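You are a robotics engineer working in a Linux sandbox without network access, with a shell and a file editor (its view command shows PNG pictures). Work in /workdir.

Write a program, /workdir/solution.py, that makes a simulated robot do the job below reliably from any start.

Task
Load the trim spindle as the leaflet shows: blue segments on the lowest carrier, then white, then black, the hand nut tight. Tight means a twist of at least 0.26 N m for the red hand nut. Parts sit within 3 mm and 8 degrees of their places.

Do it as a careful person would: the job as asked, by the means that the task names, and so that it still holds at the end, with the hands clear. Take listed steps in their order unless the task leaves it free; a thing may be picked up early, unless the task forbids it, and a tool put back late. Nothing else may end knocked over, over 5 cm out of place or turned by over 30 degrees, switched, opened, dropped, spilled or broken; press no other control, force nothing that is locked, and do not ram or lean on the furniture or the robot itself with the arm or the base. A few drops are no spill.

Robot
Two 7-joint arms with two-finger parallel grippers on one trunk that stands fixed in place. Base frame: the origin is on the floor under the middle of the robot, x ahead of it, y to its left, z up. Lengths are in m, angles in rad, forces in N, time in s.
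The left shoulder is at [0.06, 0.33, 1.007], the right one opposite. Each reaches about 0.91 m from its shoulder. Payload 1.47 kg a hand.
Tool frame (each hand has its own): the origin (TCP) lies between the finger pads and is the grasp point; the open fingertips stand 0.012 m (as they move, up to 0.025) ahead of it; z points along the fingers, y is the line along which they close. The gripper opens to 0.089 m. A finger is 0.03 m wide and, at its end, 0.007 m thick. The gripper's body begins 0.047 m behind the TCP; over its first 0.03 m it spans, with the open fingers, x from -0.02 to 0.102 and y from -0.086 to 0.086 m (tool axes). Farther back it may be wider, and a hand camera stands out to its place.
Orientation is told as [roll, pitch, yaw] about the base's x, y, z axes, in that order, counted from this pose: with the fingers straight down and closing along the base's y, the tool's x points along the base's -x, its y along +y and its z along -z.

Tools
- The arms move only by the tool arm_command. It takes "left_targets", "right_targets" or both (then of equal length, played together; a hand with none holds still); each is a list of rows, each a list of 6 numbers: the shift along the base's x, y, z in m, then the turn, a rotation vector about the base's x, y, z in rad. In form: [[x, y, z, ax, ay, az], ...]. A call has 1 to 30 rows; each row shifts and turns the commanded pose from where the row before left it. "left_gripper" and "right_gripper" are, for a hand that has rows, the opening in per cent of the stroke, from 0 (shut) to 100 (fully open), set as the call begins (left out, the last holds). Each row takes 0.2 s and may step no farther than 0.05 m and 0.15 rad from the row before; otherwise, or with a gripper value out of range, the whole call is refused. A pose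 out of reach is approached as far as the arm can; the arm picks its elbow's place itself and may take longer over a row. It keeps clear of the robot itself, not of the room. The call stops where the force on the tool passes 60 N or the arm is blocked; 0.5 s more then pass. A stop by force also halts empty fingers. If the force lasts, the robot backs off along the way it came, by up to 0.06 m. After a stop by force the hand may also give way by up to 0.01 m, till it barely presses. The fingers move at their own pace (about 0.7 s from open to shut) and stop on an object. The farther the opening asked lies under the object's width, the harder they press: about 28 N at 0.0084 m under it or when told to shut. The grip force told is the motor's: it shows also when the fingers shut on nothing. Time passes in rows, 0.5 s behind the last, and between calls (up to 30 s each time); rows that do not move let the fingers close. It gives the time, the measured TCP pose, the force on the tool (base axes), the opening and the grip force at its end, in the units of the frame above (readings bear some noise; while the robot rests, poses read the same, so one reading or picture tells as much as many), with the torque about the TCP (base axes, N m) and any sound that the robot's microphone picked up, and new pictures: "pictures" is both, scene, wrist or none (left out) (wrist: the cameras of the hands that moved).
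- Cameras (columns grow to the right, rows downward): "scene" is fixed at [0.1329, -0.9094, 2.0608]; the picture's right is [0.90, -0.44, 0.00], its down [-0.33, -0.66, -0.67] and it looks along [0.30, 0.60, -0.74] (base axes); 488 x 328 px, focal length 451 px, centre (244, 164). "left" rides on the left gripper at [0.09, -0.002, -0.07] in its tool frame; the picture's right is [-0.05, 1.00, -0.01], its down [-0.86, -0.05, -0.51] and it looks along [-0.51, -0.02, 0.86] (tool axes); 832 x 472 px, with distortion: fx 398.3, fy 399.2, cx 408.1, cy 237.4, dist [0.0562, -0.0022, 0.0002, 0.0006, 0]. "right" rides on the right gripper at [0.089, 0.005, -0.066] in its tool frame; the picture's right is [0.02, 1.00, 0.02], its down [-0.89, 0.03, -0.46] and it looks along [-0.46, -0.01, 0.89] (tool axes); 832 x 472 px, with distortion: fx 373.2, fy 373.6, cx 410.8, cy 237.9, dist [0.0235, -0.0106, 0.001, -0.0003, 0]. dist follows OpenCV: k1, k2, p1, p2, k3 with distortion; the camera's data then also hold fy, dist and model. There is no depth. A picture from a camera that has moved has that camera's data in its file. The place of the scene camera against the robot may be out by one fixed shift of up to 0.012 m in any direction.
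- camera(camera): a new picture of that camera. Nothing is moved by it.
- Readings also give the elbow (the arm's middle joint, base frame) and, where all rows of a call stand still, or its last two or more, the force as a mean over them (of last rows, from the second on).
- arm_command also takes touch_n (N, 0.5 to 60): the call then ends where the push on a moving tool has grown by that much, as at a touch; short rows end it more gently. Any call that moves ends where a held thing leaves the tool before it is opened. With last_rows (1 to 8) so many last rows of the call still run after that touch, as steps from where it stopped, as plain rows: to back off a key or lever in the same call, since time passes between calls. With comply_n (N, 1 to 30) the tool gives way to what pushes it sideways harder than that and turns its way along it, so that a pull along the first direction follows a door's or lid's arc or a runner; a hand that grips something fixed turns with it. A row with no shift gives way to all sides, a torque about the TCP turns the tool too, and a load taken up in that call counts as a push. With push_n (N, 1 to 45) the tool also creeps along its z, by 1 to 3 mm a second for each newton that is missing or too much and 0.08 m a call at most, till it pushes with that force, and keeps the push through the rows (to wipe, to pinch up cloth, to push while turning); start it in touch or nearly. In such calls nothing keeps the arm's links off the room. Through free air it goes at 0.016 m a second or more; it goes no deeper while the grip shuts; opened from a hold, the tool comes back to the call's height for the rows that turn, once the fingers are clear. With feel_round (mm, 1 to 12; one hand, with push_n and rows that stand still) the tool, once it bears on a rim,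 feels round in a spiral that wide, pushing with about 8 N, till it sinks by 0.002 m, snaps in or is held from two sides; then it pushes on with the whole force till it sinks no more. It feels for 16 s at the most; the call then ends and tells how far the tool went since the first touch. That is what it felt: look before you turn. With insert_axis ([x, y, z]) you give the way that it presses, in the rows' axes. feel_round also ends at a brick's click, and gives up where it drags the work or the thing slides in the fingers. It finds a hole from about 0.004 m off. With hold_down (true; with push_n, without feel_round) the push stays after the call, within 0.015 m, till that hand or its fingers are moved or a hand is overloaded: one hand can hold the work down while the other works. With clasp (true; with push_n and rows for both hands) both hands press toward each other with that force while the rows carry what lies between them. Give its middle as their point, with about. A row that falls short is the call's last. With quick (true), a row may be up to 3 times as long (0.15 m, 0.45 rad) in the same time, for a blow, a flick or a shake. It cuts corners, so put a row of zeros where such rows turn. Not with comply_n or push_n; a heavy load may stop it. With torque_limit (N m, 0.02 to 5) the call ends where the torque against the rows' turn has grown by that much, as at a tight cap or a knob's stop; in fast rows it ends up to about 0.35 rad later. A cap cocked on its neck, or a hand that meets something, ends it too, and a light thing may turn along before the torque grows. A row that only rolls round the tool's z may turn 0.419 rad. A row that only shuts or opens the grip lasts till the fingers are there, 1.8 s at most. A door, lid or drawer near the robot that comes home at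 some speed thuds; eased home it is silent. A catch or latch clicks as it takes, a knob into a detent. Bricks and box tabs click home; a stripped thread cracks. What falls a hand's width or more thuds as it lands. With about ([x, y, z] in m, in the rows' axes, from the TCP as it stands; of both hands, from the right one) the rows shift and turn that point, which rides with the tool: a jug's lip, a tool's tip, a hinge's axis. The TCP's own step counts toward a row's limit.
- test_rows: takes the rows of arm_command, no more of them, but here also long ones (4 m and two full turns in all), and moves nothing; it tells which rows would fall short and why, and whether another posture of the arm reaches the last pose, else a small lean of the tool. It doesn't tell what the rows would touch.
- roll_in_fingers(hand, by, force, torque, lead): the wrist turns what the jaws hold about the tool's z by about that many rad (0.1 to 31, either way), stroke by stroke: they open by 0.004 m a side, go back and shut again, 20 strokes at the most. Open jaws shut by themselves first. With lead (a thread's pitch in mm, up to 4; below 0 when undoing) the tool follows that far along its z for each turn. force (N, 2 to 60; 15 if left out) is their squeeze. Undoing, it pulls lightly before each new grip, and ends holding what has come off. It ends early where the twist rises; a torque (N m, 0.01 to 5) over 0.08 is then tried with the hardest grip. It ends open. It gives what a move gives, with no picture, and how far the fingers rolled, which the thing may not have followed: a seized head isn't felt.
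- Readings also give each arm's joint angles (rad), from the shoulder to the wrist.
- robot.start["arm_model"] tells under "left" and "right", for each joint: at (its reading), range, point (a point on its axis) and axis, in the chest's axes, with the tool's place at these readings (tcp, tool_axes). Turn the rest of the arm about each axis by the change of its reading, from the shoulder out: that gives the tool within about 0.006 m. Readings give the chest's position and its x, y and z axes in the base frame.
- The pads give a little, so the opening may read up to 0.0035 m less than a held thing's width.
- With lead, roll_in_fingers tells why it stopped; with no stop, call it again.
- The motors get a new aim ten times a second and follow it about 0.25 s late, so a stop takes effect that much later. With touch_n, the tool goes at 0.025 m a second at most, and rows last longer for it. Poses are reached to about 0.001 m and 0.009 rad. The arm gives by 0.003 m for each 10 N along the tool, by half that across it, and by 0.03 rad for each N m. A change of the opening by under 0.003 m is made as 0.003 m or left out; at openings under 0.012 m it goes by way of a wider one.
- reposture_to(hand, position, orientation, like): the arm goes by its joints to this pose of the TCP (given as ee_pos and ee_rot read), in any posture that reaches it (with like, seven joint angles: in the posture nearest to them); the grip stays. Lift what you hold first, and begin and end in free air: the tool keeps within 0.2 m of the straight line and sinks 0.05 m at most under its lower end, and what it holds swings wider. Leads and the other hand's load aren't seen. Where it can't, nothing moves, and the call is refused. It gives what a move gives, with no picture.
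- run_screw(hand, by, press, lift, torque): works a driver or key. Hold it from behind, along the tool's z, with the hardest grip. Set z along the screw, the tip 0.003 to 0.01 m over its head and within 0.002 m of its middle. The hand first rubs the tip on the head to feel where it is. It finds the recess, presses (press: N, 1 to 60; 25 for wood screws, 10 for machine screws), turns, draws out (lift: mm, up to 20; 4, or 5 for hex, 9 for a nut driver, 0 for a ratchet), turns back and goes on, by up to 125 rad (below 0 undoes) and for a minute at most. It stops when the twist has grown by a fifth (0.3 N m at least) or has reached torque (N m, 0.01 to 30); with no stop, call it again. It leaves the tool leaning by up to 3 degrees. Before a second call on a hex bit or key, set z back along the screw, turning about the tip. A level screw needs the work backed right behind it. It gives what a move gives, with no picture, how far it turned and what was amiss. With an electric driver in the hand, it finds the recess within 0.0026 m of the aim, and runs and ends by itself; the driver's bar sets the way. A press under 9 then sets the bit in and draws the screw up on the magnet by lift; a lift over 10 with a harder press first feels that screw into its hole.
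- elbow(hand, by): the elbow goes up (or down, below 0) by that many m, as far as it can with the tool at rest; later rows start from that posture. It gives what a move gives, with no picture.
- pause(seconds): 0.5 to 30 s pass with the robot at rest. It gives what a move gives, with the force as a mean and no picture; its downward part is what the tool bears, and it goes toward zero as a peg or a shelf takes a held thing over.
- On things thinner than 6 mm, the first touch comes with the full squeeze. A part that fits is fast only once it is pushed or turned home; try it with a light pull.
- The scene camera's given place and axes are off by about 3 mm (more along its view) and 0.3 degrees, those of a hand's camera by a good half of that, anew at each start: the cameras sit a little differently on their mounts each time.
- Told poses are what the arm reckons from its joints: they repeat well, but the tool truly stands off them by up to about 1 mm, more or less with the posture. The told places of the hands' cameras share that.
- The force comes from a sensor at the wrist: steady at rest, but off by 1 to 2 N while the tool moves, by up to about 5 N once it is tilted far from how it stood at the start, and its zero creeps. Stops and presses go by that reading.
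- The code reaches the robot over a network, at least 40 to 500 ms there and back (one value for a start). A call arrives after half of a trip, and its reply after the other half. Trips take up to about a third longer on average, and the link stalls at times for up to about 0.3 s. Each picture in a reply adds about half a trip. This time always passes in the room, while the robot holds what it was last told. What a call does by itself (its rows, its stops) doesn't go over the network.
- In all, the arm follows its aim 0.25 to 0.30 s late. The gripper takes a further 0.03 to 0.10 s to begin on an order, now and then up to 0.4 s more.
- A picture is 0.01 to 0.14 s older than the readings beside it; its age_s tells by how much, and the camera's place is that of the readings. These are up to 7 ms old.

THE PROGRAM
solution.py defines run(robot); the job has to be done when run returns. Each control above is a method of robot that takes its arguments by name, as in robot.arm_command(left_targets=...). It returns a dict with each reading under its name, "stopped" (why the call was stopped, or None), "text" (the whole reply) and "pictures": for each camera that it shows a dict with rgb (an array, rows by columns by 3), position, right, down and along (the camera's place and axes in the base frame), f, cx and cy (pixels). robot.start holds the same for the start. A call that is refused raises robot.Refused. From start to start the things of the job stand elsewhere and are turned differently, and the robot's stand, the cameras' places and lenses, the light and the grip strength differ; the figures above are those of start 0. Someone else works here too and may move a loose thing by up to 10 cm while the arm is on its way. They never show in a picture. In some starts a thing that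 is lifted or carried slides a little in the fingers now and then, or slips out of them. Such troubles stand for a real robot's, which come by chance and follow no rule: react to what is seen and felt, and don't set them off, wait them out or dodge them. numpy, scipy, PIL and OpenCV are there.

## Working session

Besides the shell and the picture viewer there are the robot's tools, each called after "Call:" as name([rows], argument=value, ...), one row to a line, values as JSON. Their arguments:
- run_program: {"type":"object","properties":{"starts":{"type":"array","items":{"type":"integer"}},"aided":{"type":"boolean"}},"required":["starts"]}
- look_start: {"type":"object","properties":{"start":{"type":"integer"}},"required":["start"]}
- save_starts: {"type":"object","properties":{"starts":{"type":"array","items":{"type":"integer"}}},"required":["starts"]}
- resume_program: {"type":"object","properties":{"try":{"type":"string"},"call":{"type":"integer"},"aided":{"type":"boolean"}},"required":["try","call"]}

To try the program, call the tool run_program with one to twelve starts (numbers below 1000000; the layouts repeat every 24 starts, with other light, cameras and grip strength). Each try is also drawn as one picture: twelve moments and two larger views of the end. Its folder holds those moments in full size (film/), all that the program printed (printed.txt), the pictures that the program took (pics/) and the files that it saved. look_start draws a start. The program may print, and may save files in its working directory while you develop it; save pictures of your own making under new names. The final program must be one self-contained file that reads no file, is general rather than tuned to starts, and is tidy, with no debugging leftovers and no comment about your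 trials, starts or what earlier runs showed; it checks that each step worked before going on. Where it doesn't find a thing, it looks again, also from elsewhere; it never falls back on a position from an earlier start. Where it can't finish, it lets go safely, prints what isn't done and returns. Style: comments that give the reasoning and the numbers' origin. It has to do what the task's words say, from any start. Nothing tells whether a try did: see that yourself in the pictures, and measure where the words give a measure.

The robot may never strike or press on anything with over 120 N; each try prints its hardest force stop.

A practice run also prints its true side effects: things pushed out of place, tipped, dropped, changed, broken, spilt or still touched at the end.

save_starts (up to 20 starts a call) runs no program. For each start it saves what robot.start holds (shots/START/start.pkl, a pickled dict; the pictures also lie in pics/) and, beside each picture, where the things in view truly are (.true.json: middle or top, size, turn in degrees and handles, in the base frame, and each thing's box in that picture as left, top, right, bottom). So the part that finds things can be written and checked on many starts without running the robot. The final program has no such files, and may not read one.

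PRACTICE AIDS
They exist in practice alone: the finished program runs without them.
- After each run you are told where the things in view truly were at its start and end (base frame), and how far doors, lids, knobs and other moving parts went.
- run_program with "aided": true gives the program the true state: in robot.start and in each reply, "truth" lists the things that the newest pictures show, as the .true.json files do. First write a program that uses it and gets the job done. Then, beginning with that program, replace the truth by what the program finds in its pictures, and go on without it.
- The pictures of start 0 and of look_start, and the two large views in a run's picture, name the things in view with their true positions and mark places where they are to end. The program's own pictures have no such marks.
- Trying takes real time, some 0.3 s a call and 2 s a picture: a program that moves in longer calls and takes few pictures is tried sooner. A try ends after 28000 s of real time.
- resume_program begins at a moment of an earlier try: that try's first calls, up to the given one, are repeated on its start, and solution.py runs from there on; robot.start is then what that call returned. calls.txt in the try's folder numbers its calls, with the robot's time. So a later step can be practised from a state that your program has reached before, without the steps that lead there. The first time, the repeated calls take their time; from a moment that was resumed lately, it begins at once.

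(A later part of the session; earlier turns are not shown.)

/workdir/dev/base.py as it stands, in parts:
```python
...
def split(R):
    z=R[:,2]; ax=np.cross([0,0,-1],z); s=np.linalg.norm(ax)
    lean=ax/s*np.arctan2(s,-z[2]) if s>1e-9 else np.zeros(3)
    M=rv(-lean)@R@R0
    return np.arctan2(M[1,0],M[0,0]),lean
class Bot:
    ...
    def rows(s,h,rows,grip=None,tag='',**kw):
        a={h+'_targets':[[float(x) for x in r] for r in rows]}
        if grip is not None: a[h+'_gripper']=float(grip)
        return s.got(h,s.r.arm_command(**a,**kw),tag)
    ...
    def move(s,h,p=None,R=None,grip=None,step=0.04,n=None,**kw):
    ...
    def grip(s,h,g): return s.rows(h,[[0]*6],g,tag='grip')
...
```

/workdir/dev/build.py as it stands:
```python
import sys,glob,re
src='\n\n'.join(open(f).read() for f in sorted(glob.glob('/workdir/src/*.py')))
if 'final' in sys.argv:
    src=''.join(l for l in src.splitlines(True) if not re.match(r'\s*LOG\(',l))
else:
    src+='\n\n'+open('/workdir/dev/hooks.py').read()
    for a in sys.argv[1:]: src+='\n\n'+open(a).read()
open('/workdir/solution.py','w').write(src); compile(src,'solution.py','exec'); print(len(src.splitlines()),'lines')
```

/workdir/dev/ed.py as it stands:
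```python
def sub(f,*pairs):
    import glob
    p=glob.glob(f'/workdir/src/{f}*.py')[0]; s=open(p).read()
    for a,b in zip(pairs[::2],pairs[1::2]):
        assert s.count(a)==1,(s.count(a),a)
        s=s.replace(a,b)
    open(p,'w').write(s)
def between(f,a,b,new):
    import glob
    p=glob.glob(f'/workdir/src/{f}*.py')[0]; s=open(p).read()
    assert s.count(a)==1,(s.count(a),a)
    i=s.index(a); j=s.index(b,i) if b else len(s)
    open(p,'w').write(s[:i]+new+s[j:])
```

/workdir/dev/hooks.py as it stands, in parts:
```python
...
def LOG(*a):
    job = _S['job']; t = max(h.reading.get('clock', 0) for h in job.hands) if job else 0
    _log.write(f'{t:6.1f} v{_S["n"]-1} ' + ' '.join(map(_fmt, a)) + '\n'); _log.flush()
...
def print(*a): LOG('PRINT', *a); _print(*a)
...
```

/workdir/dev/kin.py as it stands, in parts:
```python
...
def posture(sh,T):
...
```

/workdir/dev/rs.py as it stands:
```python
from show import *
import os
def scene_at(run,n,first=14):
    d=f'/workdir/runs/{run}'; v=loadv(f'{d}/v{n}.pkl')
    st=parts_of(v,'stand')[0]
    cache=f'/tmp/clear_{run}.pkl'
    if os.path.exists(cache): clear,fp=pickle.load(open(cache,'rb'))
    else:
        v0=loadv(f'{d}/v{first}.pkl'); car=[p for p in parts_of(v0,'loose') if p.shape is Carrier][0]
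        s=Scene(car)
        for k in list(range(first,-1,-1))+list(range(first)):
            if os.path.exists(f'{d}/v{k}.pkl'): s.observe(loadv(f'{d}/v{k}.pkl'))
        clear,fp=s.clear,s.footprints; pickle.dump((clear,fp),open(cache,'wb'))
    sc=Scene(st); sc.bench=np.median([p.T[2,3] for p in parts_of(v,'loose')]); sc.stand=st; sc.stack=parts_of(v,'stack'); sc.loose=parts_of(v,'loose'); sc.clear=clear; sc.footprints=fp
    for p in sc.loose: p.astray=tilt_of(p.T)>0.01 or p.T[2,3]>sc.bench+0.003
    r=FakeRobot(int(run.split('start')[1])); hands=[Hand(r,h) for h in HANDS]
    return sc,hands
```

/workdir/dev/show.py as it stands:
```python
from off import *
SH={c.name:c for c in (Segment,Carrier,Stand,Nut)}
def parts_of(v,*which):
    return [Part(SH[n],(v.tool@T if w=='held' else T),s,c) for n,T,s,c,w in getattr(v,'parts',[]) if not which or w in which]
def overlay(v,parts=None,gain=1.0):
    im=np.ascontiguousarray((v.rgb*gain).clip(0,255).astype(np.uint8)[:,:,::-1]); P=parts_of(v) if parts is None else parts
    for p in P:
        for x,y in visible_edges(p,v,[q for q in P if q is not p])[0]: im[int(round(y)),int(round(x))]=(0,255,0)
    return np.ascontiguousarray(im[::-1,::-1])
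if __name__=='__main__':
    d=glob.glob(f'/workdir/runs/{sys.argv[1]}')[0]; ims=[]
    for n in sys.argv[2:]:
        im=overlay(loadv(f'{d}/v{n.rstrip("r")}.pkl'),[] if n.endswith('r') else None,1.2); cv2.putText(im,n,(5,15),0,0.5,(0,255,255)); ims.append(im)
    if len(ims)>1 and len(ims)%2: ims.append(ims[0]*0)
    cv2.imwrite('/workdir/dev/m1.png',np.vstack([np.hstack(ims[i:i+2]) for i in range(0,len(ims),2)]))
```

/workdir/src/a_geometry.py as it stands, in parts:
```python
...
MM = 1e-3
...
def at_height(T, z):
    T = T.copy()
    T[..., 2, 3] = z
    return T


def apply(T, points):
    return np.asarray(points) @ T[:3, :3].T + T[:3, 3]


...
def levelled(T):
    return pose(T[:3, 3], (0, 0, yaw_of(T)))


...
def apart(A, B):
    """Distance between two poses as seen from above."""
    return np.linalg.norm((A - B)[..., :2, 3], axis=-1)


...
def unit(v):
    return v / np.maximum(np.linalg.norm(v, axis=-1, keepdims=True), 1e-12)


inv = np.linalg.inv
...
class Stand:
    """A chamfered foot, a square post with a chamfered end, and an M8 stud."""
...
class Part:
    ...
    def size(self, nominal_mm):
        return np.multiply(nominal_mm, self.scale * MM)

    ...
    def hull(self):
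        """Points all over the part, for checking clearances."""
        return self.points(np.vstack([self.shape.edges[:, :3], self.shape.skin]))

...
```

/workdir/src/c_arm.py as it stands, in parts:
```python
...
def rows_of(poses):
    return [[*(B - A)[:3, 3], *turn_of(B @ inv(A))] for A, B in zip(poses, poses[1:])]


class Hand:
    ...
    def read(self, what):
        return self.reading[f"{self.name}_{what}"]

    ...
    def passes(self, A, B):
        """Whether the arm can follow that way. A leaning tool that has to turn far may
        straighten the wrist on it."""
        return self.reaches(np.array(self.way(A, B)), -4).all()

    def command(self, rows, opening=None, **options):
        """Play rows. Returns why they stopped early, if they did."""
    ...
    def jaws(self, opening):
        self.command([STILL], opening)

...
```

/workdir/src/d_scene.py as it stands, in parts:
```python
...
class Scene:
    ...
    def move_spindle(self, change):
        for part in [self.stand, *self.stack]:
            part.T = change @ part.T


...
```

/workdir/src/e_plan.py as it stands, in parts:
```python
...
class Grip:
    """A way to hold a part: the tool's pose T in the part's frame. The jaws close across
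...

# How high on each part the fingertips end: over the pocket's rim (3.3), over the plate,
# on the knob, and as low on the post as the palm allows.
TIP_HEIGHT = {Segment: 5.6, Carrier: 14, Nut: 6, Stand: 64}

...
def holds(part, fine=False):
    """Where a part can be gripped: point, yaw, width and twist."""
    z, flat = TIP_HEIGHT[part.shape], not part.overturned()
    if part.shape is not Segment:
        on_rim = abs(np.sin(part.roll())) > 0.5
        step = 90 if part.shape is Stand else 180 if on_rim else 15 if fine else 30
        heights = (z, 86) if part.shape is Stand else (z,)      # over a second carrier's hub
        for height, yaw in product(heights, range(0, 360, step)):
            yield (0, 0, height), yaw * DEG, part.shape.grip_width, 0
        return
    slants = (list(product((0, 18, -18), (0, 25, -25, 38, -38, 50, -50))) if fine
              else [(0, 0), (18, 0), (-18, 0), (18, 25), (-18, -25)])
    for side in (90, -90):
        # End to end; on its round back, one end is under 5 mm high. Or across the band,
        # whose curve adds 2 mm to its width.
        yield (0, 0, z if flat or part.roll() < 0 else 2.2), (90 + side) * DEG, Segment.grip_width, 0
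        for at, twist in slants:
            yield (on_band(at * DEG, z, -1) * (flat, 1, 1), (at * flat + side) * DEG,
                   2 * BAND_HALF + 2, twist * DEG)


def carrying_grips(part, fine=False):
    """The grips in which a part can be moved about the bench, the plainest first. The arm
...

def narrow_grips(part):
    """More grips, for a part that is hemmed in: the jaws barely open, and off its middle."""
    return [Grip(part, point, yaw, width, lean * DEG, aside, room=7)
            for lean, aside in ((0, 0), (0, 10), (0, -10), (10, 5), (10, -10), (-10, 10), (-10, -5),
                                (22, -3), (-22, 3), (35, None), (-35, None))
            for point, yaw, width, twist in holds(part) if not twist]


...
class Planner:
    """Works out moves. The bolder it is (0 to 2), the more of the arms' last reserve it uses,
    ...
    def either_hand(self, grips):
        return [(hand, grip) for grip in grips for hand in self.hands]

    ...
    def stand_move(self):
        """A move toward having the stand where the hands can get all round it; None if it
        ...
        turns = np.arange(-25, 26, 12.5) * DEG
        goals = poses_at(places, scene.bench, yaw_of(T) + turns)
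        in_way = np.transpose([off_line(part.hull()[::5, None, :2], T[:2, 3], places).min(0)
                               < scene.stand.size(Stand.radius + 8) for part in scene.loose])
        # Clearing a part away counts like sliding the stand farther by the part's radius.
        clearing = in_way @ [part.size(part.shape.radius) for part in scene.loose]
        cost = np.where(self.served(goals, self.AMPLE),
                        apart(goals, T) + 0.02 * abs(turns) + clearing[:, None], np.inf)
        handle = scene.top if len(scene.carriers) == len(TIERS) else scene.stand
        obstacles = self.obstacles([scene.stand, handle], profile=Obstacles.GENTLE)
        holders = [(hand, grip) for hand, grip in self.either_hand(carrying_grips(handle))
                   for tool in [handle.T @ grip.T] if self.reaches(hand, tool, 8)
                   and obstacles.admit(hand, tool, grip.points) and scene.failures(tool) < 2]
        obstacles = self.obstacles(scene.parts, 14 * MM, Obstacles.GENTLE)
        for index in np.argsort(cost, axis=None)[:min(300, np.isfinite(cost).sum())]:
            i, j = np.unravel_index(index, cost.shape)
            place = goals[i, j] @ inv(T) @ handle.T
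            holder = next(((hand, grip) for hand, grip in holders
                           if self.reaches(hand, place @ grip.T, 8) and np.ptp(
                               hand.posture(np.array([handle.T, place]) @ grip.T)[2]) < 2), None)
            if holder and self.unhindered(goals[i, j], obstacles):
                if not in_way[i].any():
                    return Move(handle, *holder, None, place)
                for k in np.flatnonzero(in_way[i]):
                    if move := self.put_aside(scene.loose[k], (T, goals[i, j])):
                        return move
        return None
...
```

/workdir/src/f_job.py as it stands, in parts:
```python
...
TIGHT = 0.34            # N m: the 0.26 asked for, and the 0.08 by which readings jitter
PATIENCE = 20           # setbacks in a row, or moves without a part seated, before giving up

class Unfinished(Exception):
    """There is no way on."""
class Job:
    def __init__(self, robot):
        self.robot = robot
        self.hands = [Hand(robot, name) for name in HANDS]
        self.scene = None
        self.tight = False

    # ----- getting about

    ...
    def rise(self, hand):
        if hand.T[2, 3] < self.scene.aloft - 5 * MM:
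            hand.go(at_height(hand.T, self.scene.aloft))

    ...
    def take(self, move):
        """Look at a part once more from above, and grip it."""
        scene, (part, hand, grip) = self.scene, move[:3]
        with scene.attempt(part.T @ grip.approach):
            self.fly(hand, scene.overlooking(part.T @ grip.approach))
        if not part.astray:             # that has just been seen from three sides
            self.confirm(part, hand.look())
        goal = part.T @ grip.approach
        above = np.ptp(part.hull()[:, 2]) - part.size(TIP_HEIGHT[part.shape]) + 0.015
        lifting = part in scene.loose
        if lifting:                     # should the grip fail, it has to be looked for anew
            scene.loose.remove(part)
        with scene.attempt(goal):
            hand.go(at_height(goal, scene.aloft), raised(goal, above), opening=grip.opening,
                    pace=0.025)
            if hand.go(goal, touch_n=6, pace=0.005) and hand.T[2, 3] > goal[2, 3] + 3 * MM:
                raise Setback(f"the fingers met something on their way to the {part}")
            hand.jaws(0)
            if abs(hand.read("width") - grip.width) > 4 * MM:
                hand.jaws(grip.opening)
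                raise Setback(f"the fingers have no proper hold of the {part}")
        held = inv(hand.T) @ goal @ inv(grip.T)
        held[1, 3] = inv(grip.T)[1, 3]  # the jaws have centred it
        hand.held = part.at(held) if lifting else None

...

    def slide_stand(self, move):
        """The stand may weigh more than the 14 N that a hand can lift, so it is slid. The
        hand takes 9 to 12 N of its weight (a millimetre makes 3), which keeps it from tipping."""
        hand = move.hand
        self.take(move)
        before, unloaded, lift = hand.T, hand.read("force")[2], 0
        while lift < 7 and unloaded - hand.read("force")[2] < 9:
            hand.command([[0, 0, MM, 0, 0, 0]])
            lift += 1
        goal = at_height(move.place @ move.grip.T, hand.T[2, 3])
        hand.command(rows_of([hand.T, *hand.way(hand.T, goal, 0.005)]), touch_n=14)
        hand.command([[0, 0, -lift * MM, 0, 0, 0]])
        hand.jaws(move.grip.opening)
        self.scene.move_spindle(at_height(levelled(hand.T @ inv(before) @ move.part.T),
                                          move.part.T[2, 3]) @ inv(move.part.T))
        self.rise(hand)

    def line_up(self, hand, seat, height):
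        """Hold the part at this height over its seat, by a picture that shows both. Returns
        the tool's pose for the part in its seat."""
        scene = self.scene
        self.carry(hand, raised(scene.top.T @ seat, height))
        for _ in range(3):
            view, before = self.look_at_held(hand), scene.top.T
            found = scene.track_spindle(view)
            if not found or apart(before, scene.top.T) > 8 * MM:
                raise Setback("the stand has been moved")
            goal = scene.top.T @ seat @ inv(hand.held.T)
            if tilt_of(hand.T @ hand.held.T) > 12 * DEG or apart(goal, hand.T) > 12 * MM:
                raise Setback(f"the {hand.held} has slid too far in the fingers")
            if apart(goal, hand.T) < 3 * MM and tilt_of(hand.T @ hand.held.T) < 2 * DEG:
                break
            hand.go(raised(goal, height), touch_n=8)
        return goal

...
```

```bash
cd /workdir/dev; cat > e1.py <<'E'
from ed import *
sub('e',
'''# How high on each part the fingertips end: over the pocket's rim (3.3), over the plate,
# on the knob, and as low on the post as the palm allows.
TIP_HEIGHT = {Segment: 5.6, Carrier: 14, Nut: 6, Stand: 64}''',
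'''# How high on each part the fingertips end: over the pocket's rim (3.3), over the plate,
# and on the knob.
TIP_HEIGHT = {Segment: 5.6, Carrier: 14, Nut: 6}''',
'''        step = 90 if part.shape is Stand else 180 if on_rim else 15 if fine else 30
        heights = (z, 86) if part.shape is Stand else (z,)      # over a second carrier's hub
        for height, yaw in product(heights, range(0, 360, step)):
            yield (0, 0, height), yaw * DEG, part.shape.grip_width, 0
''','''        for yaw in range(0, 360, 180 if on_rim else 15 if fine else 30):
            yield (0, 0, z), yaw * DEG, part.shape.grip_width, 0
''',
'''def narrow_grips(part):''',
'''def sliding_grips(stand):
    """Grips on the stand's post, the lowest first: pulled high up, it may rock instead of
    sliding. Fingers reach 62 mm past the stud before it nears the palm, so the more they
    lean, the lower they get. At 86 they are over a second carrier's hub."""
    return [Grip(stand, (0, 0, z), k * QUARTER, Stand.grip_width, lean * DEG)
            for z, leans in ((40, [48]), (54, [35, -35]), (64, [0, 20, -20]),
                             (86, [0, 20, -20, 35, -35, 48]))
            for lean, k in product(leans, range(4))]


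def narrow_grips(part):''',
'''        handle = scene.top if len(scene.carriers) == len(TIERS) else scene.stand
''','''        handle, grips = ((scene.top, carrying_grips) if len(scene.carriers) == len(TIERS)
                         else (scene.stand, sliding_grips))
''',
'self.either_hand(carrying_grips(handle))','self.either_hand(grips(handle))')
sub('f','''        above = np.ptp(part.hull()[:, 2]) - part.size(TIP_HEIGHT[part.shape]) + 0.015
''','''        above = part.hull()[:, 2].max() - apply(goal, grip.points)[:, 2].min() + 0.015
''')
E
python e1.py; grep -n "TIP_HEIGHT" ../src/*.py | cut -c1-140
cat > t25.py <<'E'
from rs import *
for run in open('lay24.txt').read().split():
    S,hands=scene_at(run,14)
    for it in range(6):
        m=Planner(S,hands,0).stand_move() or Planner(S,hands,1).stand_move()
        if not m: break
        if m.part in S.loose: m.part.T=m.place
        else:
            A,B=m.part.T@m.grip.T,m.place@m.grip.T
            print(run,m.hand.name,'lean',round(m.grip.lean/DEG),'h',round((A[2,3]-S.bench)*1e3),'d',round(apart(m.part.T,m.place)*1e3),'roll',m.hand.posture(np.array([A,B]))[2].round(1),m.hand.passes(A,B)); break
E
OMP_NUM_THREADS=1 python t25.py
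```

```text
../src/e_plan.py:27:TIP_HEIGHT = {Segment: 5.6, Carrier: 14, Nut: 6}
../src/e_plan.py:32:    depth = held.shape.height - TIP_HEIGHT[held.shape]
../src/e_plan.py:38:    point, width = (0, 0, TIP_HEIGHT[part.shape]), part.shape.grip_width
../src/e_plan.py:49:    z, flat = TIP_HEIGHT[part.shape], not part.overturned()
032_start48 left lean 48 h 64 d 36 roll [2.2 2.3] True
032_start49 left lean 48 h 66 d 53 roll [-2.2 -2.3] True
033_start50 left lean 48 h 66 d 71 roll [-2.2 -2.4] True
033_start51 right lean 48 h 65 d 150 roll [-1.7 -2.3] True
033_start52 right lean 48 h 68 d 65 roll [-2.1 -2.2] True
033_start53 left lean 48 h 66 d 93 roll [-1.9 -2. ] True
033_start54 left lean 48 h 66 d 91 roll [-2.1 -2.3] True
033_start31 left lean 48 h 63 d 4 roll [-2.3 -2.3] True
018_start8 left lean 48 h 68 d 123 roll [-2.  -2.3] True
018_start9 left lean 48 h 65 d 55 roll [-2.2 -2.3] True
018_start10 left lean 48 h 67 d 123 roll [2.  2.3] True
030_start35 left lean 48 h 65 d 88 roll [-2.1 -2.3] True
030_start36 left lean 48 h 65 d 36 roll [-2.2 -2.4] True
033_start37 left lean 48 h 62 d 121 roll [-2.  -2.3] True
030_start39 left lean 48 h 65 d 61 roll [-2.2 -2.3] True
031_start40 left lean 48 h 64 d 89 roll [-2.1 -2.3] True
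020_start17 left lean 48 h 65 d 26 roll [-2.2 -2.3] True
031_start42 right lean 48 h 66 d 110 roll [-1.7 -2.1] True
031_start43 left lean 48 h 64 d 47 roll [-2.2 -2.3] True
031_start44 left lean 20 h 89 d 139 roll [0.2 1.1] True
032_start45 left lean 48 h 65 d 47 roll [-2.2 -2.3] True
032_start46 left lean 48 h 62 d 86 roll [-2.1 -2.3] True
031_start47 left lean 48 h 64 d 78 roll [-2.1 -2.3] True
```

```bash
cd /workdir; cat > solution.py <<'E'
import numpy as np
def run(robot):
    def show(r): print(np.round(np.array(r['left_ee_pos'])*1e3,1),np.round(np.array(r['left_ee_rot'])*57.3,1),r['left_force'],r['left_wrist_torque'],r['left_width'],(r['stopped'] or '')[:30]); return r
    r=show(robot.start)
    for k in range(4):
        up=float(np.clip((12.5+r['left_force'][2])/3,-1,1.5))*1e-3
        r=show(robot.arm_command(left_targets=[[0,0,up,0,0,0]]+[[-0.005,0,0,0,0,0]]*5,touch_n=14))
    show(robot.arm_command(left_targets=[[0,0,-0.005,0,0,0]]))
    show(robot.arm_command(left_targets=[[0]*6],left_gripper=30))
    r=robot.arm_command(left_targets=[[0,0,0.04,0,0,0]]*2)
E
```

```text
(no output)
```

Call:
resume_program(try="034_start56", call=71, aided=true)

```text
start 56: the program ran to its end; ended at 195 s after 7 calls; force stops 0; side effects: none; picture: runs/036_start56/film.png
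truly, at the start (base frame, m): spindle stand middle [0.728, 0.13, 0.808], turned -74.0 degrees; trim carrier middle [0.592, 0.279, 0.758], turned -81.0 degrees; blue trim segment middle [0.705, -0.211, 0.748], turned 80.0 degrees; blue trim segment middle [0.538, 0.117, 0.748], turned -146.0 degrees; blue trim segment middle [0.677, 0.022, 0.748], turned -63.0 degrees; blue trim segment middle [0.77, 0.009, 0.748], turned -89.0 degrees; trim carrier middle [0.726, 0.35, 0.758], turned -75.0 degrees; white trim segment middle [0.601, -0.201, 0.748], turned -100.0 degrees; white trim segment middle [0.558, -0.082, 0.748], turned -100.0 degrees; white trim segment middle [0.653, -0.238, 0.748], turned -69.0 degrees; white trim segment middle [0.786, -0.09, 0.748], turned -91.0 degrees; trim carrier middle [0.642, 0.506, 0.758], turned -80.0 degrees; black trim segment middle [0.607, 0.01, 0.748], turned 68.0 degrees; black trim segment middle [0.708, -0.06, 0.748], turned -89.0 degrees; black trim segment middle [0.624, 0.134, 0.748], turned 61.0 degrees; black trim segment middle [0.801, -0.187, 0.748], turned -126.0 degrees
truly, at the end (base frame, m): spindle stand middle [0.656, 0.135, 0.808], turned -73.0 degrees; trim carrier middle [0.592, 0.279, 0.758], turned -81.0 degrees; blue trim segment middle [0.705, -0.211, 0.748], turned 80.0 degrees; blue trim segment middle [0.552, 0.018, 0.748], turned -116.0 degrees; blue trim segment middle [0.677, 0.022, 0.748], turned -63.0 degrees; blue trim segment middle [0.77, 0.009, 0.748], turned -89.0 degrees; trim carrier middle [0.726, 0.35, 0.758], turned -75.0 degrees; white trim segment middle [0.601, -0.201, 0.748], turned -100.0 degrees; white trim segment middle [0.558, -0.082, 0.748], turned -100.0 degrees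; white trim segment middle [0.653, -0.238, 0.748], turned -69.0 degrees; white trim segment middle [0.786, -0.09, 0.748], turned -91.0 degrees; black trim segment middle [0.607, 0.01, 0.748], turned 68.0 degrees; black trim segment middle [0.708, -0.06, 0.748], turned -89.0 degrees; black trim segment middle [0.584, 0.402, 0.748], turned 61.0 degrees; black trim segment middle [0.801, -0.187, 0.748], turned -126.0 degrees; red hand nut middle [0.636, -0.071, 0.751], turned -95.0 degrees
[726.2 129.8 833.8] [  0. -20.  16.] [-0.1, -1.5, -10.2] [0.05, -0.07, -0.12] 0.0129 
[701.5 132.1 838.6] [  0.  -20.   16.4] [2.2, 0.1, -13.5] [0.01, -0.04, 0.03] 0.0129 
[679.3 133.2 840.8] [ -0.6 -20.1  17. ] [2.0, -1.1, -13.5] [-0.13, 0.01, 0.1] 0.0129 stopped in row 6 (left hand): 
[662.3 134.5 841.5] [ -0.5 -20.6  17.2] [2.7, 0.4, -13.4] [0.02, -0.03, 0.02] 0.0129 stopped in row 6 (left hand): 
[649.2 134.5 841.3] [ -0.6 -20.4  17. ] [2.7, -0.1, -13.1] [0.03, -0.04, 0.02] 0.0129 stopped in row 6 (left hand): 
[649.9 133.8 839. ] [ -0.4 -20.4  17. ] [3.6, 1.5, -9.8] [0.05, 0.0, -0.03] 0.0129 
[649.1 134.5 837.9] [ -0.4 -20.3  16.9] [-0.4, -0.4, 0.7] [0.06, -0.01, 0.02] 0.0265
```

```bash
cd /workdir; grep -h "'touch_n': 14" runs/03[0-4]*/calls_log.txt | grep -o "stopped in.*" | cut -c1-200 | sed 's/row [0-9]*//' | sort | uniq -c; sed -i 's/\[:30\]/[:200]/; s/touch_n=14/touch_n=22/' solution.py
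```

```text
      7 stopped in  (left hand): the force on the tool changed by as much as was asked; the commanded pose now lies on the row's line, as far along as the tool got
      1 stopped in  (right hand): the force on the tool changed by as much as was asked; the commanded pose now lies on the row's line, as far along as the tool got
```

Call:
resume_program(try="034_start56", call=71, aided=true)

```text
start 56: the program ran to its end; ended at 195 s after 7 calls; force stops 0; side effects: none; picture: runs/037_start56/film.png
truly, at the start (base frame, m): spindle stand middle [0.728, 0.13, 0.808], turned -74.0 degrees; trim carrier middle [0.592, 0.279, 0.758], turned -81.0 degrees; blue trim segment middle [0.705, -0.211, 0.748], turned 80.0 degrees; blue trim segment middle [0.538, 0.117, 0.748], turned -146.0 degrees; blue trim segment middle [0.677, 0.022, 0.748], turned -63.0 degrees; blue trim segment middle [0.77, 0.009, 0.748], turned -89.0 degrees; trim carrier middle [0.726, 0.35, 0.758], turned -75.0 degrees; white trim segment middle [0.601, -0.201, 0.748], turned -100.0 degrees; white trim segment middle [0.558, -0.082, 0.748], turned -100.0 degrees; white trim segment middle [0.653, -0.238, 0.748], turned -69.0 degrees; white trim segment middle [0.786, -0.09, 0.748], turned -91.0 degrees; trim carrier middle [0.642, 0.506, 0.758], turned -80.0 degrees; black trim segment middle [0.607, 0.01, 0.748], turned 68.0 degrees; black trim segment middle [0.708, -0.06, 0.748], turned -89.0 degrees; black trim segment middle [0.624, 0.134, 0.748], turned 61.0 degrees; black trim segment middle [0.801, -0.187, 0.748], turned -126.0 degrees
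truly, at the end (base frame, m): spindle stand middle [0.636, 0.131, 0.808], turned -73.0 degrees; trim carrier middle [0.592, 0.279, 0.758], turned -81.0 degrees; blue trim segment middle [0.705, -0.211, 0.748], turned 80.0 degrees; blue trim segment middle [0.552, 0.018, 0.748], turned -116.0 degrees; blue trim segment middle [0.677, 0.022, 0.748], turned -63.0 degrees; blue trim segment middle [0.77, 0.009, 0.748], turned -89.0 degrees; trim carrier middle [0.726, 0.35, 0.758], turned -75.0 degrees; white trim segment middle [0.601, -0.201, 0.748], turned -100.0 degrees; white trim segment middle [0.558, -0.082, 0.748], turned -100.0 degrees; white trim segment middle [0.653, -0.238, 0.748], turned -69.0 degrees; white trim segment middle [0.786, -0.09, 0.748], turned -91.0 degrees; black trim segment middle [0.607, 0.01, 0.748], turned 68.0 degrees; black trim segment middle [0.708, -0.06, 0.748], turned -89.0 degrees; black trim segment middle [0.801, -0.187, 0.748], turned -126.0 degrees; red hand nut middle [0.636, -0.071, 0.751], turned -95.0 degrees; leaflet middle [0.924, 0.175, 0.878], turned -87.0 degrees
[726.2 129.8 833.8] [  0. -20.  16.] [-0.1, -1.5, -10.2] [0.05, -0.07, -0.12] 0.0129 
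[701.5 132.1 838.6] [  0.  -20.   16.4] [2.2, 0.1, -13.5] [0.01, -0.04, 0.03] 0.0129 
[678.6 132.3 841.3] [ -0.4 -20.4  16.7] [5.5, 0.3, -10.7] [-0.05, -0.13, 0.06] 0.0129 
[656.  132.6 845.5] [ -0.7 -20.9  16.9] [7.4, 0.3, -8.9] [-0.05, -0.28, 0.1] 0.0129 
[634.5 130.8 853.2] [ -1.5 -21.8  17.2] [10.9, -0.4, -1.6] [-0.26, -0.49, 0.12] 0.0129 
[635.3 130.5 852.8] [ -1.4 -21.6  17.2] [10.1, 0.4, 3.8] [-0.11, -0.25, 0.14] 0.0129 
[634.5 131.2 851.1] [ -0.1 -20.   16.4] [-0.4, 0.0, 0.2] [0.02, -0.04, 0.0] 0.0269
```

```bash
cd /workdir; ls runs/037_start56/film; cat > solution.py <<'E'
import numpy as np
def run(robot):
    def show(r):
        t=[x for x in robot.camera(camera='left').get('truth',[]) if 'stand' in str(x)]
        print(np.round(np.array(r['left_ee_pos'])*1e3,1),np.round(np.array(r['left_ee_rot'])*57.3,1),r['left_force'],r['left_wrist_torque'],(r['stopped'] or '')[:30],str(t)[:230]); return r
    r=show(robot.start)
    for k in range(4):
        up=float(np.clip((12.5+r['left_force'][2])/3,-1,1.5))*1e-3
        r=show(robot.arm_command(left_targets=[[0,0,up,0,0,0]]+[[-0.005,0,0,0,0,0]]*5,touch_n=22))
    show(robot.arm_command(left_targets=[[0,0,-0.005,0,0,0]]))
    show(robot.arm_command(left_targets=[[0]*6],left_gripper=30))
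    show(robot.arm_command(left_targets=[[0,0,0.04,0,0,0]]*2))
E
```

```text
00_181s.png
01_181s.png
02_181s.png
03_191s.png
04_191s.png
05_191s.png
06_191s.png
07_191s.png
08_191s.png
09_195s.png
10_195s.png
11_195s.png
```

Call:
resume_program(try="034_start56", call=71, aided=true)

```text
start 56: the program ran to its end; ended at 196 s after 15 calls; force stops 0; side effects: none; picture: runs/038_start56/film.png
truly, at the start (base frame, m): spindle stand middle [0.728, 0.13, 0.808], turned -74.0 degrees; trim carrier middle [0.592, 0.279, 0.758], turned -81.0 degrees; blue trim segment middle [0.705, -0.211, 0.748], turned 80.0 degrees; blue trim segment middle [0.538, 0.117, 0.748], turned -146.0 degrees; blue trim segment middle [0.677, 0.022, 0.748], turned -63.0 degrees; blue trim segment middle [0.77, 0.009, 0.748], turned -89.0 degrees; trim carrier middle [0.726, 0.35, 0.758], turned -75.0 degrees; white trim segment middle [0.601, -0.201, 0.748], turned -100.0 degrees; white trim segment middle [0.558, -0.082, 0.748], turned -100.0 degrees; white trim segment middle [0.653, -0.238, 0.748], turned -69.0 degrees; white trim segment middle [0.786, -0.09, 0.748], turned -91.0 degrees; trim carrier middle [0.642, 0.506, 0.758], turned -80.0 degrees; black trim segment middle [0.607, 0.01, 0.748], turned 68.0 degrees; black trim segment middle [0.708, -0.06, 0.748], turned -89.0 degrees; black trim segment middle [0.624, 0.134, 0.748], turned 61.0 degrees; black trim segment middle [0.801, -0.187, 0.748], turned -126.0 degrees
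truly, at the end (base frame, m): spindle stand middle [0.698, 0.143, 0.808], turned -67.0 degrees; trim carrier middle [0.592, 0.279, 0.758], turned -81.0 degrees; blue trim segment middle [0.705, -0.211, 0.748], turned 80.0 degrees; blue trim segment middle [0.552, 0.018, 0.748], turned -116.0 degrees; blue trim segment middle [0.677, 0.022, 0.748], turned -63.0 degrees; blue trim segment middle [0.77, 0.009, 0.748], turned -89.0 degrees; trim carrier middle [0.726, 0.35, 0.758], turned -75.0 degrees; white trim segment middle [0.601, -0.201, 0.748], turned -100.0 degrees; white trim segment middle [0.558, -0.082, 0.748], turned -100.0 degrees; white trim segment middle [0.653, -0.238, 0.748], turned -69.0 degrees; white trim segment middle [0.786, -0.09, 0.748], turned -91.0 degrees; trim carrier middle [0.642, 0.506, 0.758], turned -80.0 degrees; black trim segment middle [0.607, 0.01, 0.748], turned 68.0 degrees; black trim segment middle [0.708, -0.06, 0.748], turned -89.0 degrees; black trim segment middle [0.801, -0.187, 0.748], turned -126.0 degrees; red hand nut middle [0.636, -0.071, 0.751], turned -95.0 degrees
[726.2 129.8 833.8] [  0. -20.  16.] [-0.1, -1.5, -10.2] [0.05, -0.07, -0.12]  [{'name': 'spindle stand', 'centre': [0.728, 0.13, 0.808], 'size': [0.128, 0.128, 0.135], 'yaw': -74.0, 'tilt': 0, 'foot_top_z': [0.741, 0.875]}]
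[705.8 131.4 839.5] [ -0.4 -20.7  16.4] [6.5, -1.2, -9.5] [-0.02, -0.18, 0.0]  [{'name': 'spindle stand', 'centre': [0.709, 0.132, 0.813], 'size': [0.128, 0.128, 0.135], 'yaw': -74.0, 'tilt': 5, 'foot_top_z': [0.74, 0.886]}]
[684.4 133.3 844.5] [ -1.1 -21.5  17.2] [10.2, 0.2, -5.4] [-0.13, -0.44, 0.15]  [{'name': 'spindle stand', 'centre': [0.689, 0.134, 0.818], 'size': [0.128, 0.128, 0.135], 'yaw': -73.0, 'tilt': 10, 'foot_top_z': [0.739, 0.897]}]
[661.9 130.  853.7] [ -2.2 -22.   17.6] [12.1, -2.2, 1.0] [-0.45, -0.58, 0.18]  [{'name': 'spindle stand', 'centre': [0.671, 0.131, 0.827], 'size': [0.128, 0.128, 0.135], 'yaw': -73.0, 'tilt': 22, 'foot_top_z': [0.737, 0.916]}]
[636.6 129.3 855.9] [ -2.4 -22.   17.3] [10.6, -1.9, 2.2] [-0.52, -0.62, 0.06]  [{'name': 'spindle stand', 'centre': [0.653, 0.133, 0.831], 'size': [0.128, 0.128, 0.135], 'yaw': -70.0, 'tilt': 32, 'foot_top_z': [0.734, 0.928]}]
[637.  129.  855.9] [ -2.  -21.9  17.3] [7.9, -0.1, 9.9] [-0.47, -0.3, 0.07]  [{'name': 'spindle stand', 'centre': [0.653, 0.133, 0.831], 'size': [0.128, 0.128, 0.135], 'yaw': -69.0, 'tilt': 32, 'foot_top_z': [0.735, 0.928]}]
[626.5 130.2 837.4] [ -0.4 -20.   16.7] [-0.6, -0.5, 0.7] [0.07, -0.05, 0.01]  [{'name': 'spindle stand', 'centre': [0.698, 0.143, 0.808], 'size': [0.128, 0.128, 0.135], 'yaw': -67.0, 'tilt': 0, 'foot_top_z': [0.741, 0.875]}]
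[625.3 130.1 917.4] [ -0.5 -20.   16.8] [-0.6, -0.1, 0.5] [0.01, -0.05, -0.01]  [{'name': 'spindle stand', 'centre': [0.698, 0.143, 0.808], 'size': [0.128, 0.128, 0.135], 'yaw': -67.0, 'tilt': 0, 'foot_top_z': [0.741, 0.875]}]
```

```bash
cd /workdir/dev; grep -n "def unit" -A3 ../src/a_geometry.py; cat > e2.py <<'E'
import re
from ed import *
import ed
# undo e1
calls=[]
real=ed.sub
src=open('e1.py').read().replace('from ed import *','')
exec(src,{'sub':lambda f,*p:calls.append((f,p))})
for f,p in calls:
    real(f,*[x for a,b in list(zip(p[::2],p[1::2]))[::-1] for x in (b,a)])
sub('e','''            holder = next(((hand, grip) for hand, grip in holders
''','''            # Low, upright jaws that close along the way keep the stand best from rocking.
            way = unit((inv(handle.T) @ place)[:3, 3])
            holders.sort(key=lambda h: 10 * h[1].T[2, 3] + 3 * abs(h[1].lean)
                         - abs(h[1].T[:3, 1] @ way))
            holder = next(((hand, grip) for hand, grip in holders
''')
sub('f','''        hand takes 9 to 12 N of its weight (a millimetre makes 3), which keeps it from tipping."""''',
'''        hand takes 9 to 12 N of its weight (a millimetre makes 3). Should it rock onto its edge
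        even so, it levers the hand up, and is eased back: the grip is half again as high as the
        foot's radius."""''',
'''        hand.command(rows_of([hand.T, *hand.way(hand.T, goal, 0.005)]), touch_n=14)
        hand.command([[0, 0, -lift * MM, 0, 0, 0]])
''','''        rows, back = rows_of([hand.T, *hand.way(hand.T, goal, 0.005)]), np.zeros(2)
        for k in range(0, len(rows), 3):
            stopped = hand.command(rows[k:k + 3], touch_n=18)
            risen = (hand.T - before)[2, 3]
            LOG("slide", risen, lift, hand.read("force"), bool(stopped))
            if risen > (lift + 2) * MM:
                back = 1.5 * risen * unit((before - goal)[:2, 3])
            if stopped or back.any():
                break
        hand.command([np.array([*back, -lift * MM, 0, 0, 0]) / 3] * 3)
''',
'PATIENCE = 20 ','PATIENCE = 30 ')
E
python e2.py; cd ..; python dev/build.py; cat >> solution.py <<'E'
def _stop(self): raise Unfinished("test over")
Job.inspect_spindle = _stop
E
sed -n '/def stand_move/,$p' src/e_plan.py | tail -38
```

```text
86:def unit(v):
87-    return v / np.maximum(np.linalg.norm(v, axis=-1, keepdims=True), 1e-12)
88-
89-
2269 lines
        in_way = np.transpose([off_line(part.hull()[::5, None, :2], T[:2, 3], places).min(0)
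                               < scene.stand.size(Stand.radius + 8) for part in scene.loose])
        # Clearing a part away counts like sliding the stand farther by the part's radius.
        clearing = in_way @ [part.size(part.shape.radius) for part in scene.loose]
        cost = np.where(self.served(goals, self.AMPLE),
                        apart(goals, T) + 0.02 * abs(turns) + clearing[:, None], np.inf)
        handle = scene.top if len(scene.carriers) == len(TIERS) else scene.stand
        obstacles = self.obstacles([scene.stand, handle], profile=Obstacles.GENTLE)
        holders = [(hand, grip) for hand, grip in self.either_hand(carrying_grips(handle))
                   for tool in [handle.T @ grip.T] if self.reaches(hand, tool, 8)
                   and obstacles.admit(hand, tool, grip.points) and scene.failures(tool) < 2]
        obstacles = self.obstacles(scene.parts, 14 * MM, Obstacles.GENTLE)
        for index in np.argsort(cost, axis=None)[:min(300, np.isfinite(cost).sum())]:
            i, j = np.unravel_index(index, cost.shape)
            place = goals[i, j] @ inv(T) @ handle.T
            # Low, upright jaws that close along the way keep the stand best from rocking.
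            way = unit((inv(handle.T) @ place)[:3, 3])
            holders.sort(key=lambda h: 10 * h[1].T[2, 3] + 3 * abs(h[1].lean)
                         - abs(h[1].T[:3, 1] @ way))
            holder = next(((hand, grip) for hand, grip in holders
                           if self.reaches(hand, place @ grip.T, 8) and np.ptp(
                               hand.posture(np.array([handle.T, place]) @ grip.T)[2]) < 2), None)
            if holder and self.unhindered(goals[i, j], obstacles):
                if not in_way[i].any():
                    return Move(handle, *holder, None, place)
                for k in np.flatnonzero(in_way[i]):
                    if move := self.put_aside(scene.loose[k], (T, goals[i, j])):
                        return move
        return None


def next_move(scene, hands):
    """The most urgent move there is, made as carefully as it can be."""
    careful, bold, boldest = (Planner(scene, hands, boldness) for boldness in range(3))
    return first(way() for way in (
        careful.tidy_one, bold.tidy_one, careful.stand_move, bold.stand_move,
        careful.seat_one, bold.seat_one, careful.ready_one, bold.ready_one,
        boldest.tidy_one, bold.clear_place, boldest.ready_one))
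```

Call:
run_program(starts=[56,50,58], aided=true)

```text
start 56: the program ran to its end; ended at 206 s after 86 calls; force stops 0; side effects: none; picture: runs/039_start56/film.png
truly, at the start (base frame, m): spindle stand middle [0.728, 0.13, 0.808], turned -74.0 degrees; trim carrier middle [0.592, 0.279, 0.758], turned -81.0 degrees; blue trim segment middle [0.705, -0.211, 0.748], turned 80.0 degrees; blue trim segment middle [0.538, 0.117, 0.748], turned -146.0 degrees; blue trim segment middle [0.677, 0.022, 0.748], turned -63.0 degrees; blue trim segment middle [0.77, 0.009, 0.748], turned -89.0 degrees; trim carrier middle [0.726, 0.35, 0.758], turned -75.0 degrees; white trim segment middle [0.601, -0.201, 0.748], turned -100.0 degrees; white trim segment middle [0.558, -0.082, 0.748], turned -100.0 degrees; white trim segment middle [0.653, -0.238, 0.748], turned -69.0 degrees; white trim segment middle [0.786, -0.09, 0.748], turned -91.0 degrees; trim carrier middle [0.642, 0.506, 0.758], turned -80.0 degrees; black trim segment middle [0.607, 0.01, 0.748], turned 68.0 degrees; black trim segment middle [0.708, -0.06, 0.748], turned -89.0 degrees; black trim segment middle [0.624, 0.134, 0.748], turned 61.0 degrees; black trim segment middle [0.801, -0.187, 0.748], turned -126.0 degrees
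truly, at the end (base frame, m): spindle stand middle [0.611, 0.137, 0.808], turned -73.0 degrees; trim carrier middle [0.592, 0.279, 0.758], turned -81.0 degrees; blue trim segment middle [0.705, -0.211, 0.748], turned 80.0 degrees; blue trim segment middle [0.552, 0.018, 0.748], turned -115.0 degrees; blue trim segment middle [0.677, 0.022, 0.748], turned -63.0 degrees; blue trim segment middle [0.77, 0.009, 0.748], turned -89.0 degrees; trim carrier middle [0.726, 0.35, 0.758], turned -75.0 degrees; white trim segment middle [0.601, -0.201, 0.748], turned -100.0 degrees; white trim segment middle [0.558, -0.082, 0.748], turned -100.0 degrees; white trim segment middle [0.653, -0.238, 0.748], turned -69.0 degrees; white trim segment middle [0.786, -0.09, 0.748], turned -91.0 degrees; trim carrier middle [0.642, 0.506, 0.758], turned -80.0 degrees; black trim segment middle [0.607, 0.01, 0.748], turned 68.0 degrees; black trim segment middle [0.708, -0.06, 0.748], turned -89.0 degrees; black trim segment middle [0.584, 0.402, 0.748], turned 62.0 degrees; black trim segment middle [0.801, -0.187, 0.748], turned -126.0 degrees
Stopped: test over. Not done: putting on 3 x carrier, putting on 4 x blue segment, putting on 4 x white segment, putting on 4 x black segment, putting on 1 x nut, tightening the nut.

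start 50: the program ran to its end; ended at 267 s after 144 calls; force stops 0; side effects: none; picture: runs/039_start50/film.png
truly, at the start (base frame, m): spindle stand middle [0.707, 0.227, 0.797], turned -47.0 degrees; trim carrier middle [0.546, 0.346, 0.748], turned -85.0 degrees; blue trim segment middle [0.545, -0.089, 0.739], turned 96.0 degrees; blue trim segment middle [0.581, 0.061, 0.739], turned -78.0 degrees; blue trim segment middle [0.705, -0.024, 0.739], turned -87.0 degrees; blue trim segment middle [0.717, 0.103, 0.739], turned -71.0 degrees; trim carrier middle [0.704, 0.378, 0.748], turned -70.0 degrees; white trim segment middle [0.531, 0.021, 0.739], turned -70.0 degrees; white trim segment middle [0.774, 0.053, 0.739], turned 124.0 degrees; white trim segment middle [0.679, 0.06, 0.739], turned -88.0 degrees; white trim segment middle [0.521, 0.107, 0.739], turned -95.0 degrees; trim carrier middle [0.634, 0.584, 0.748], turned -51.0 degrees; black trim segment middle [0.796, -0.064, 0.739], turned 125.0 degrees; black trim segment middle [0.678, -0.109, 0.739], turned -85.0 degrees; black trim segment middle [0.641, -0.044, 0.739], turned 88.0 degrees; black trim segment middle [0.616, 0.095, 0.739], turned -52.0 degrees
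truly, at the end (base frame, m): spindle stand middle [0.645, 0.242, 0.797], turned -48.0 degrees; trim carrier middle [0.546, 0.346, 0.748], turned -85.0 degrees; blue trim segment middle [0.545, -0.089, 0.739], turned 96.0 degrees; blue trim segment middle [0.581, 0.061, 0.739], turned -78.0 degrees; blue trim segment middle [0.705, -0.024, 0.739], turned -87.0 degrees; blue trim segment middle [0.717, 0.103, 0.739], turned -71.0 degrees; trim carrier middle [0.704, 0.378, 0.748], turned -70.0 degrees; white trim segment middle [0.531, 0.021, 0.739], turned -70.0 degrees; white trim segment middle [0.774, 0.053, 0.739], turned 124.0 degrees; white trim segment middle [0.679, 0.06, 0.739], turned -88.0 degrees; white trim segment middle [0.521, 0.107, 0.739], turned -95.0 degrees; trim carrier middle [0.634, 0.584, 0.748], turned -51.0 degrees; black trim segment middle [0.796, -0.064, 0.739], turned 125.0 degrees; black trim segment middle [0.678, -0.109, 0.739], turned -85.0 degrees; black trim segment middle [0.641, -0.044, 0.739], turned 88.0 degrees; black trim segment middle [0.616, 0.095, 0.739], turned -52.0 degrees
Setback: the stand is not where it was.
Stopped: test over. Not done: putting on 3 x carrier, putting on 4 x blue segment, putting on 4 x white segment, putting on 4 x black segment, putting on 1 x nut, tightening the nut.

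start 58: the program ran to its end; ended at 191 s after 75 calls; force stops 0; side effects: none; picture: runs/039_start58/film.png
truly, at the start (base frame, m): spindle stand middle [0.714, 0.076, 0.804], turned -120.0 degrees; trim carrier middle [0.576, 0.248, 0.755], turned -101.0 degrees; blue trim segment middle [0.658, -0.12, 0.745], turned 103.0 degrees; blue trim segment middle [0.5, -0.137, 0.745], turned 89.0 degrees; blue trim segment middle [0.529, -0.284, 0.745], turned 105.0 degrees; blue trim segment middle [0.528, 0.036, 0.745], turned -82.0 degrees; trim carrier middle [0.739, 0.243, 0.755], turned -85.0 degrees; white trim segment middle [0.608, -0.064, 0.745], turned 71.0 degrees; white trim segment middle [0.597, -0.168, 0.745], turned -72.0 degrees; white trim segment middle [0.778, -0.061, 0.745], turned 95.0 degrees; white trim segment middle [0.742, -0.146, 0.745], turned -137.0 degrees; trim carrier middle [0.702, 0.432, 0.755], turned -130.0 degrees; black trim segment middle [0.708, -0.04, 0.745], turned 94.0 degrees; black trim segment middle [0.595, -0.254, 0.745], turned -85.0 degrees; black trim segment middle [0.684, -0.246, 0.745], turned -71.0 degrees; black trim segment middle [0.811, -0.196, 0.745], turned -74.0 degrees
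truly, at the end (base frame, m): spindle stand middle [0.599, 0.107, 0.804], turned -146.0 degrees; trim carrier middle [0.576, 0.248, 0.755], turned -101.0 degrees; blue trim segment middle [0.658, -0.12, 0.745], turned 103.0 degrees; blue trim segment middle [0.5, -0.137, 0.745], turned 89.0 degrees; blue trim segment middle [0.529, -0.284, 0.745], turned 105.0 degrees; blue trim segment middle [0.528, 0.036, 0.745], turned -82.0 degrees; trim carrier middle [0.739, 0.243, 0.755], turned -85.0 degrees; white trim segment middle [0.608, -0.064, 0.745], turned 71.0 degrees; white trim segment middle [0.597, -0.168, 0.745], turned -72.0 degrees; white trim segment middle [0.778, -0.061, 0.745], turned 95.0 degrees; white trim segment middle [0.742, -0.146, 0.745], turned -137.0 degrees; trim carrier middle [0.702, 0.432, 0.755], turned -130.0 degrees; black trim segment middle [0.708, -0.04, 0.745], turned 94.0 degrees; black trim segment middle [0.595, -0.254, 0.745], turned -85.0 degrees; black trim segment middle [0.684, -0.246, 0.745], turned -71.0 degrees; black trim segment middle [0.811, -0.196, 0.745], turned -74.0 degrees
Stopped: test over. Not done: putting on 3 x carrier, putting on 4 x blue segment, putting on 4 x white segment, putting on 4 x black segment, putting on 1 x nut, tightening the nut.
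```

```bash
cd /workdir; python dev/build.py; for s in 56 50 58; do grep -E "stand|slide|short" runs/039_start$s/log.txt | cut -c1-110; echo; done
```

```text
2269 lines
 168.0 v17 MOVE stand at [0.729, 0.129] 17 left lean 20 w 13 tw 0 -> [0.608, 0.138] 17
 187.2 v18 slide 0.0007 5 [4.3, -0.4, -11.2] False
 188.5 v18 slide 0.0008 5 [4.1, -0.1, -11.6] False
 189.9 v18 slide 0.0007 5 [3.7, 1.1, -11.9] False
 191.3 v18 slide 0.0008 5 [3.4, 0.1, -11.8] False
 192.7 v18 slide 0.001 5 [3.9, 0.3, -12.1] False
 194.1 v18 slide 0.0011 5 [3.3, 0.4, -12.3] False
 195.4 v18 slide 0.0016 5 [4.6, 0.1, -12.6] False
 196.8 v18 slide 0.0019 5 [4.7, 0.5, -12.8] False
 197.8 v18 slide 0.002 5 [4.8, 0.1, -12.9] False

 100.8 v13 MOVE stand at [0.709, 0.225] 43 left lean 0 w 12 tw 0 -> [0.64, 0.242] 43
 124.5 v14 slide 0.0024 4 [2.6, 0.1, -16.9] False
 125.9 v14 slide 0.0081 4 [5.3, -0.3, -11.1] False
 131.0 v14 short [-0.7 -4.   5.9]mm [0. 0. 0.]deg
 132.6 v14 MOVE stand at [0.687, 0.233] 43 left lean 0 w 12 tw 0 -> [0.64, 0.242] 43
 149.3 v15 slide 0.0043 5 [7.5, 0.5, -9.1] False
 150.6 v15 slide 0.0076 5 [11.1, -0.7, -7.3] False
 154.4 v15 short [4.9 1.7 2.2]mm [-0.4  0.3  0.1]deg
 155.2 v15 MOVE stand at [0.675, 0.237] 43 left lean 0 w 12 tw 0 -> [0.64, 0.242] 43
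 172.0 v16 slide 0.0043 5 [8.1, 0.5, -9.1] False
 173.2 v16 slide 0.0079 5 [11.0, 0.0, -6.8] False
 177.4 v16 short [5.8 0.5 1.8]mm [-0.1  0.7  0.6]deg
 178.3 v16 MOVE stand at [0.665, 0.241] 43 left lean 0 w 12 tw 0 -> [0.64, 0.242] 43
 195.9 v17 slide 0.0046 6 [9.5, 1.7, -8.3] False
 196.9 v17 slide 0.0085 6 [12.9, 0.6, -5.9] False
 201.0 v17 MOVE stand at [0.661, 0.24] 43 left lean 0 w 12 tw 0 -> [0.64, 0.242] 43
 218.0 v18 slide 0.0046 6 [10.7, 1.9, -6.5] False
 218.8 v18 slide 0.0069 6 [12.8, 1.2, -5.5] False
 222.6 v18 short [7.8 1.8 5.1]mm [-0.8  0.7  0.5]deg
 223.4 v18 MOVE stand at [0.654, 0.238] 43 left lean 0 w 12 tw 0 -> [0.64, 0.242] 43
 226.4 v19 PRINT Setback: the stand is not where it was.
 233.3 v20 MOVE stand at [0.657, 0.244] 43 left lean 0 w 12 tw 0 -> [0.64, 0.242] 43
 256.2 v21 slide 0.0025 5 [4.7, 1.5, -12.2] False
 257.0 v21 slide 0.0025 5 [4.2, 1.2, -12.6] False
 261.3 v21 short [ 2.6 -4.2  2.1]mm [0.3 0.4 0. ]deg

 145.9 v15 MOVE stand at [0.713, 0.076] -31 left lean -20 w 13 tw 0 -> [0.592, 0.106] -56
 166.0 v16 slide 0.0005 3 [3.1, -1.3, -11.3] False
 167.6 v16 slide 0.0015 3 [2.7, -0.6, -10.7] False
 169.1 v16 slide 0.002 3 [4.2, -1.8, -11.1] False
 170.6 v16 slide 0.0026 3 [5.4, -1.6, -9.3] False
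 172.1 v16 slide 0.003 3 [4.8, -2.6, -9.5] False
 173.6 v16 slide 0.0035 3 [4.9, -2.6, -8.6] False
 175.2 v16 slide 0.0038 3 [6.0, -2.5, -8.1] False
 176.7 v16 slide 0.0041 3 [6.1, -2.4, -8.6] False
 178.0 v16 slide 0.0043 3 [6.2, -3.4, -8.5] False
 183.5 v16 short [4.6 3.3 2.1]mm [ 0.1 -0.2 -0.4]deg
```

```bash
cd /workdir/dev; cat > e1.py <<'E'
from ed import *
between('f','    def slide_stand(self, move):','    def line_up(','''    def slide_stand(self, move):
        """The stand may weigh more than the 14 N that a hand can lift, so it is slid, while
        the hand takes 9 to 12 N of its weight (a millimetre makes 3)."""
        hand = move.hand
        self.take(move)
        before, unloaded, lift = hand.T, hand.read("force")[2], 0
        while lift < 7 and unloaded - hand.read("force")[2] < 9:
            hand.command([[0, 0, MM, 0, 0, 0]])
            lift += 1
        goal, back = at_height(move.place @ move.grip.T, hand.T[2, 3]), np.zeros(2)
        # A foot that is turned to and fro meanwhile slides much more easily.
        turns = (5, 5, -5, -5, -5, -5, 5, 5) if self.stand_rocks else (0, 0, 0)
        to_and_fro = np.outer(turns, (0, 0, 0, 0, 0, DEG))
        for leg in np.array(rows_of([hand.T, *hand.way(hand.T, goal, 0.015)])):
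            stopped = hand.command(leg / len(turns) + to_and_fro, touch_n=18)
            risen = (hand.T - before)[2, 3]
            LOG("slide", risen, lift, hand.read("force"), bool(stopped), hand.read("width"))
            if risen > (lift + 2) * MM:
                # It has rocked onto its edge, and is eased down again. The grip is half
                # again as high as the foot's radius.
                self.stand_rocks, back = True, 1.5 * risen * unit((before - goal)[:2, 3])
            if stopped or back.any():
                break
        hand.command([np.array([*back, -lift * MM, 0, 0, 0]) / 3] * 3)
        hand.jaws(move.grip.opening)
        self.scene.move_spindle(at_height(levelled(hand.T @ inv(before) @ move.part.T),
                                          move.part.T[2, 3]) @ inv(move.part.T))
        self.rise(hand)

''')
sub('f','''        self.tight = False

    # ----- getting''','''        self.stand_rocks = False        # whether it has been found to tip sooner than slide
        self.tight = False

    # ----- getting''')
E
python e1.py; cd ..; python dev/build.py; cat >> solution.py <<'E'
def _stop(self): raise Unfinished("test over")
Job.inspect_spindle = _stop
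E
```

```text
2272 lines
```

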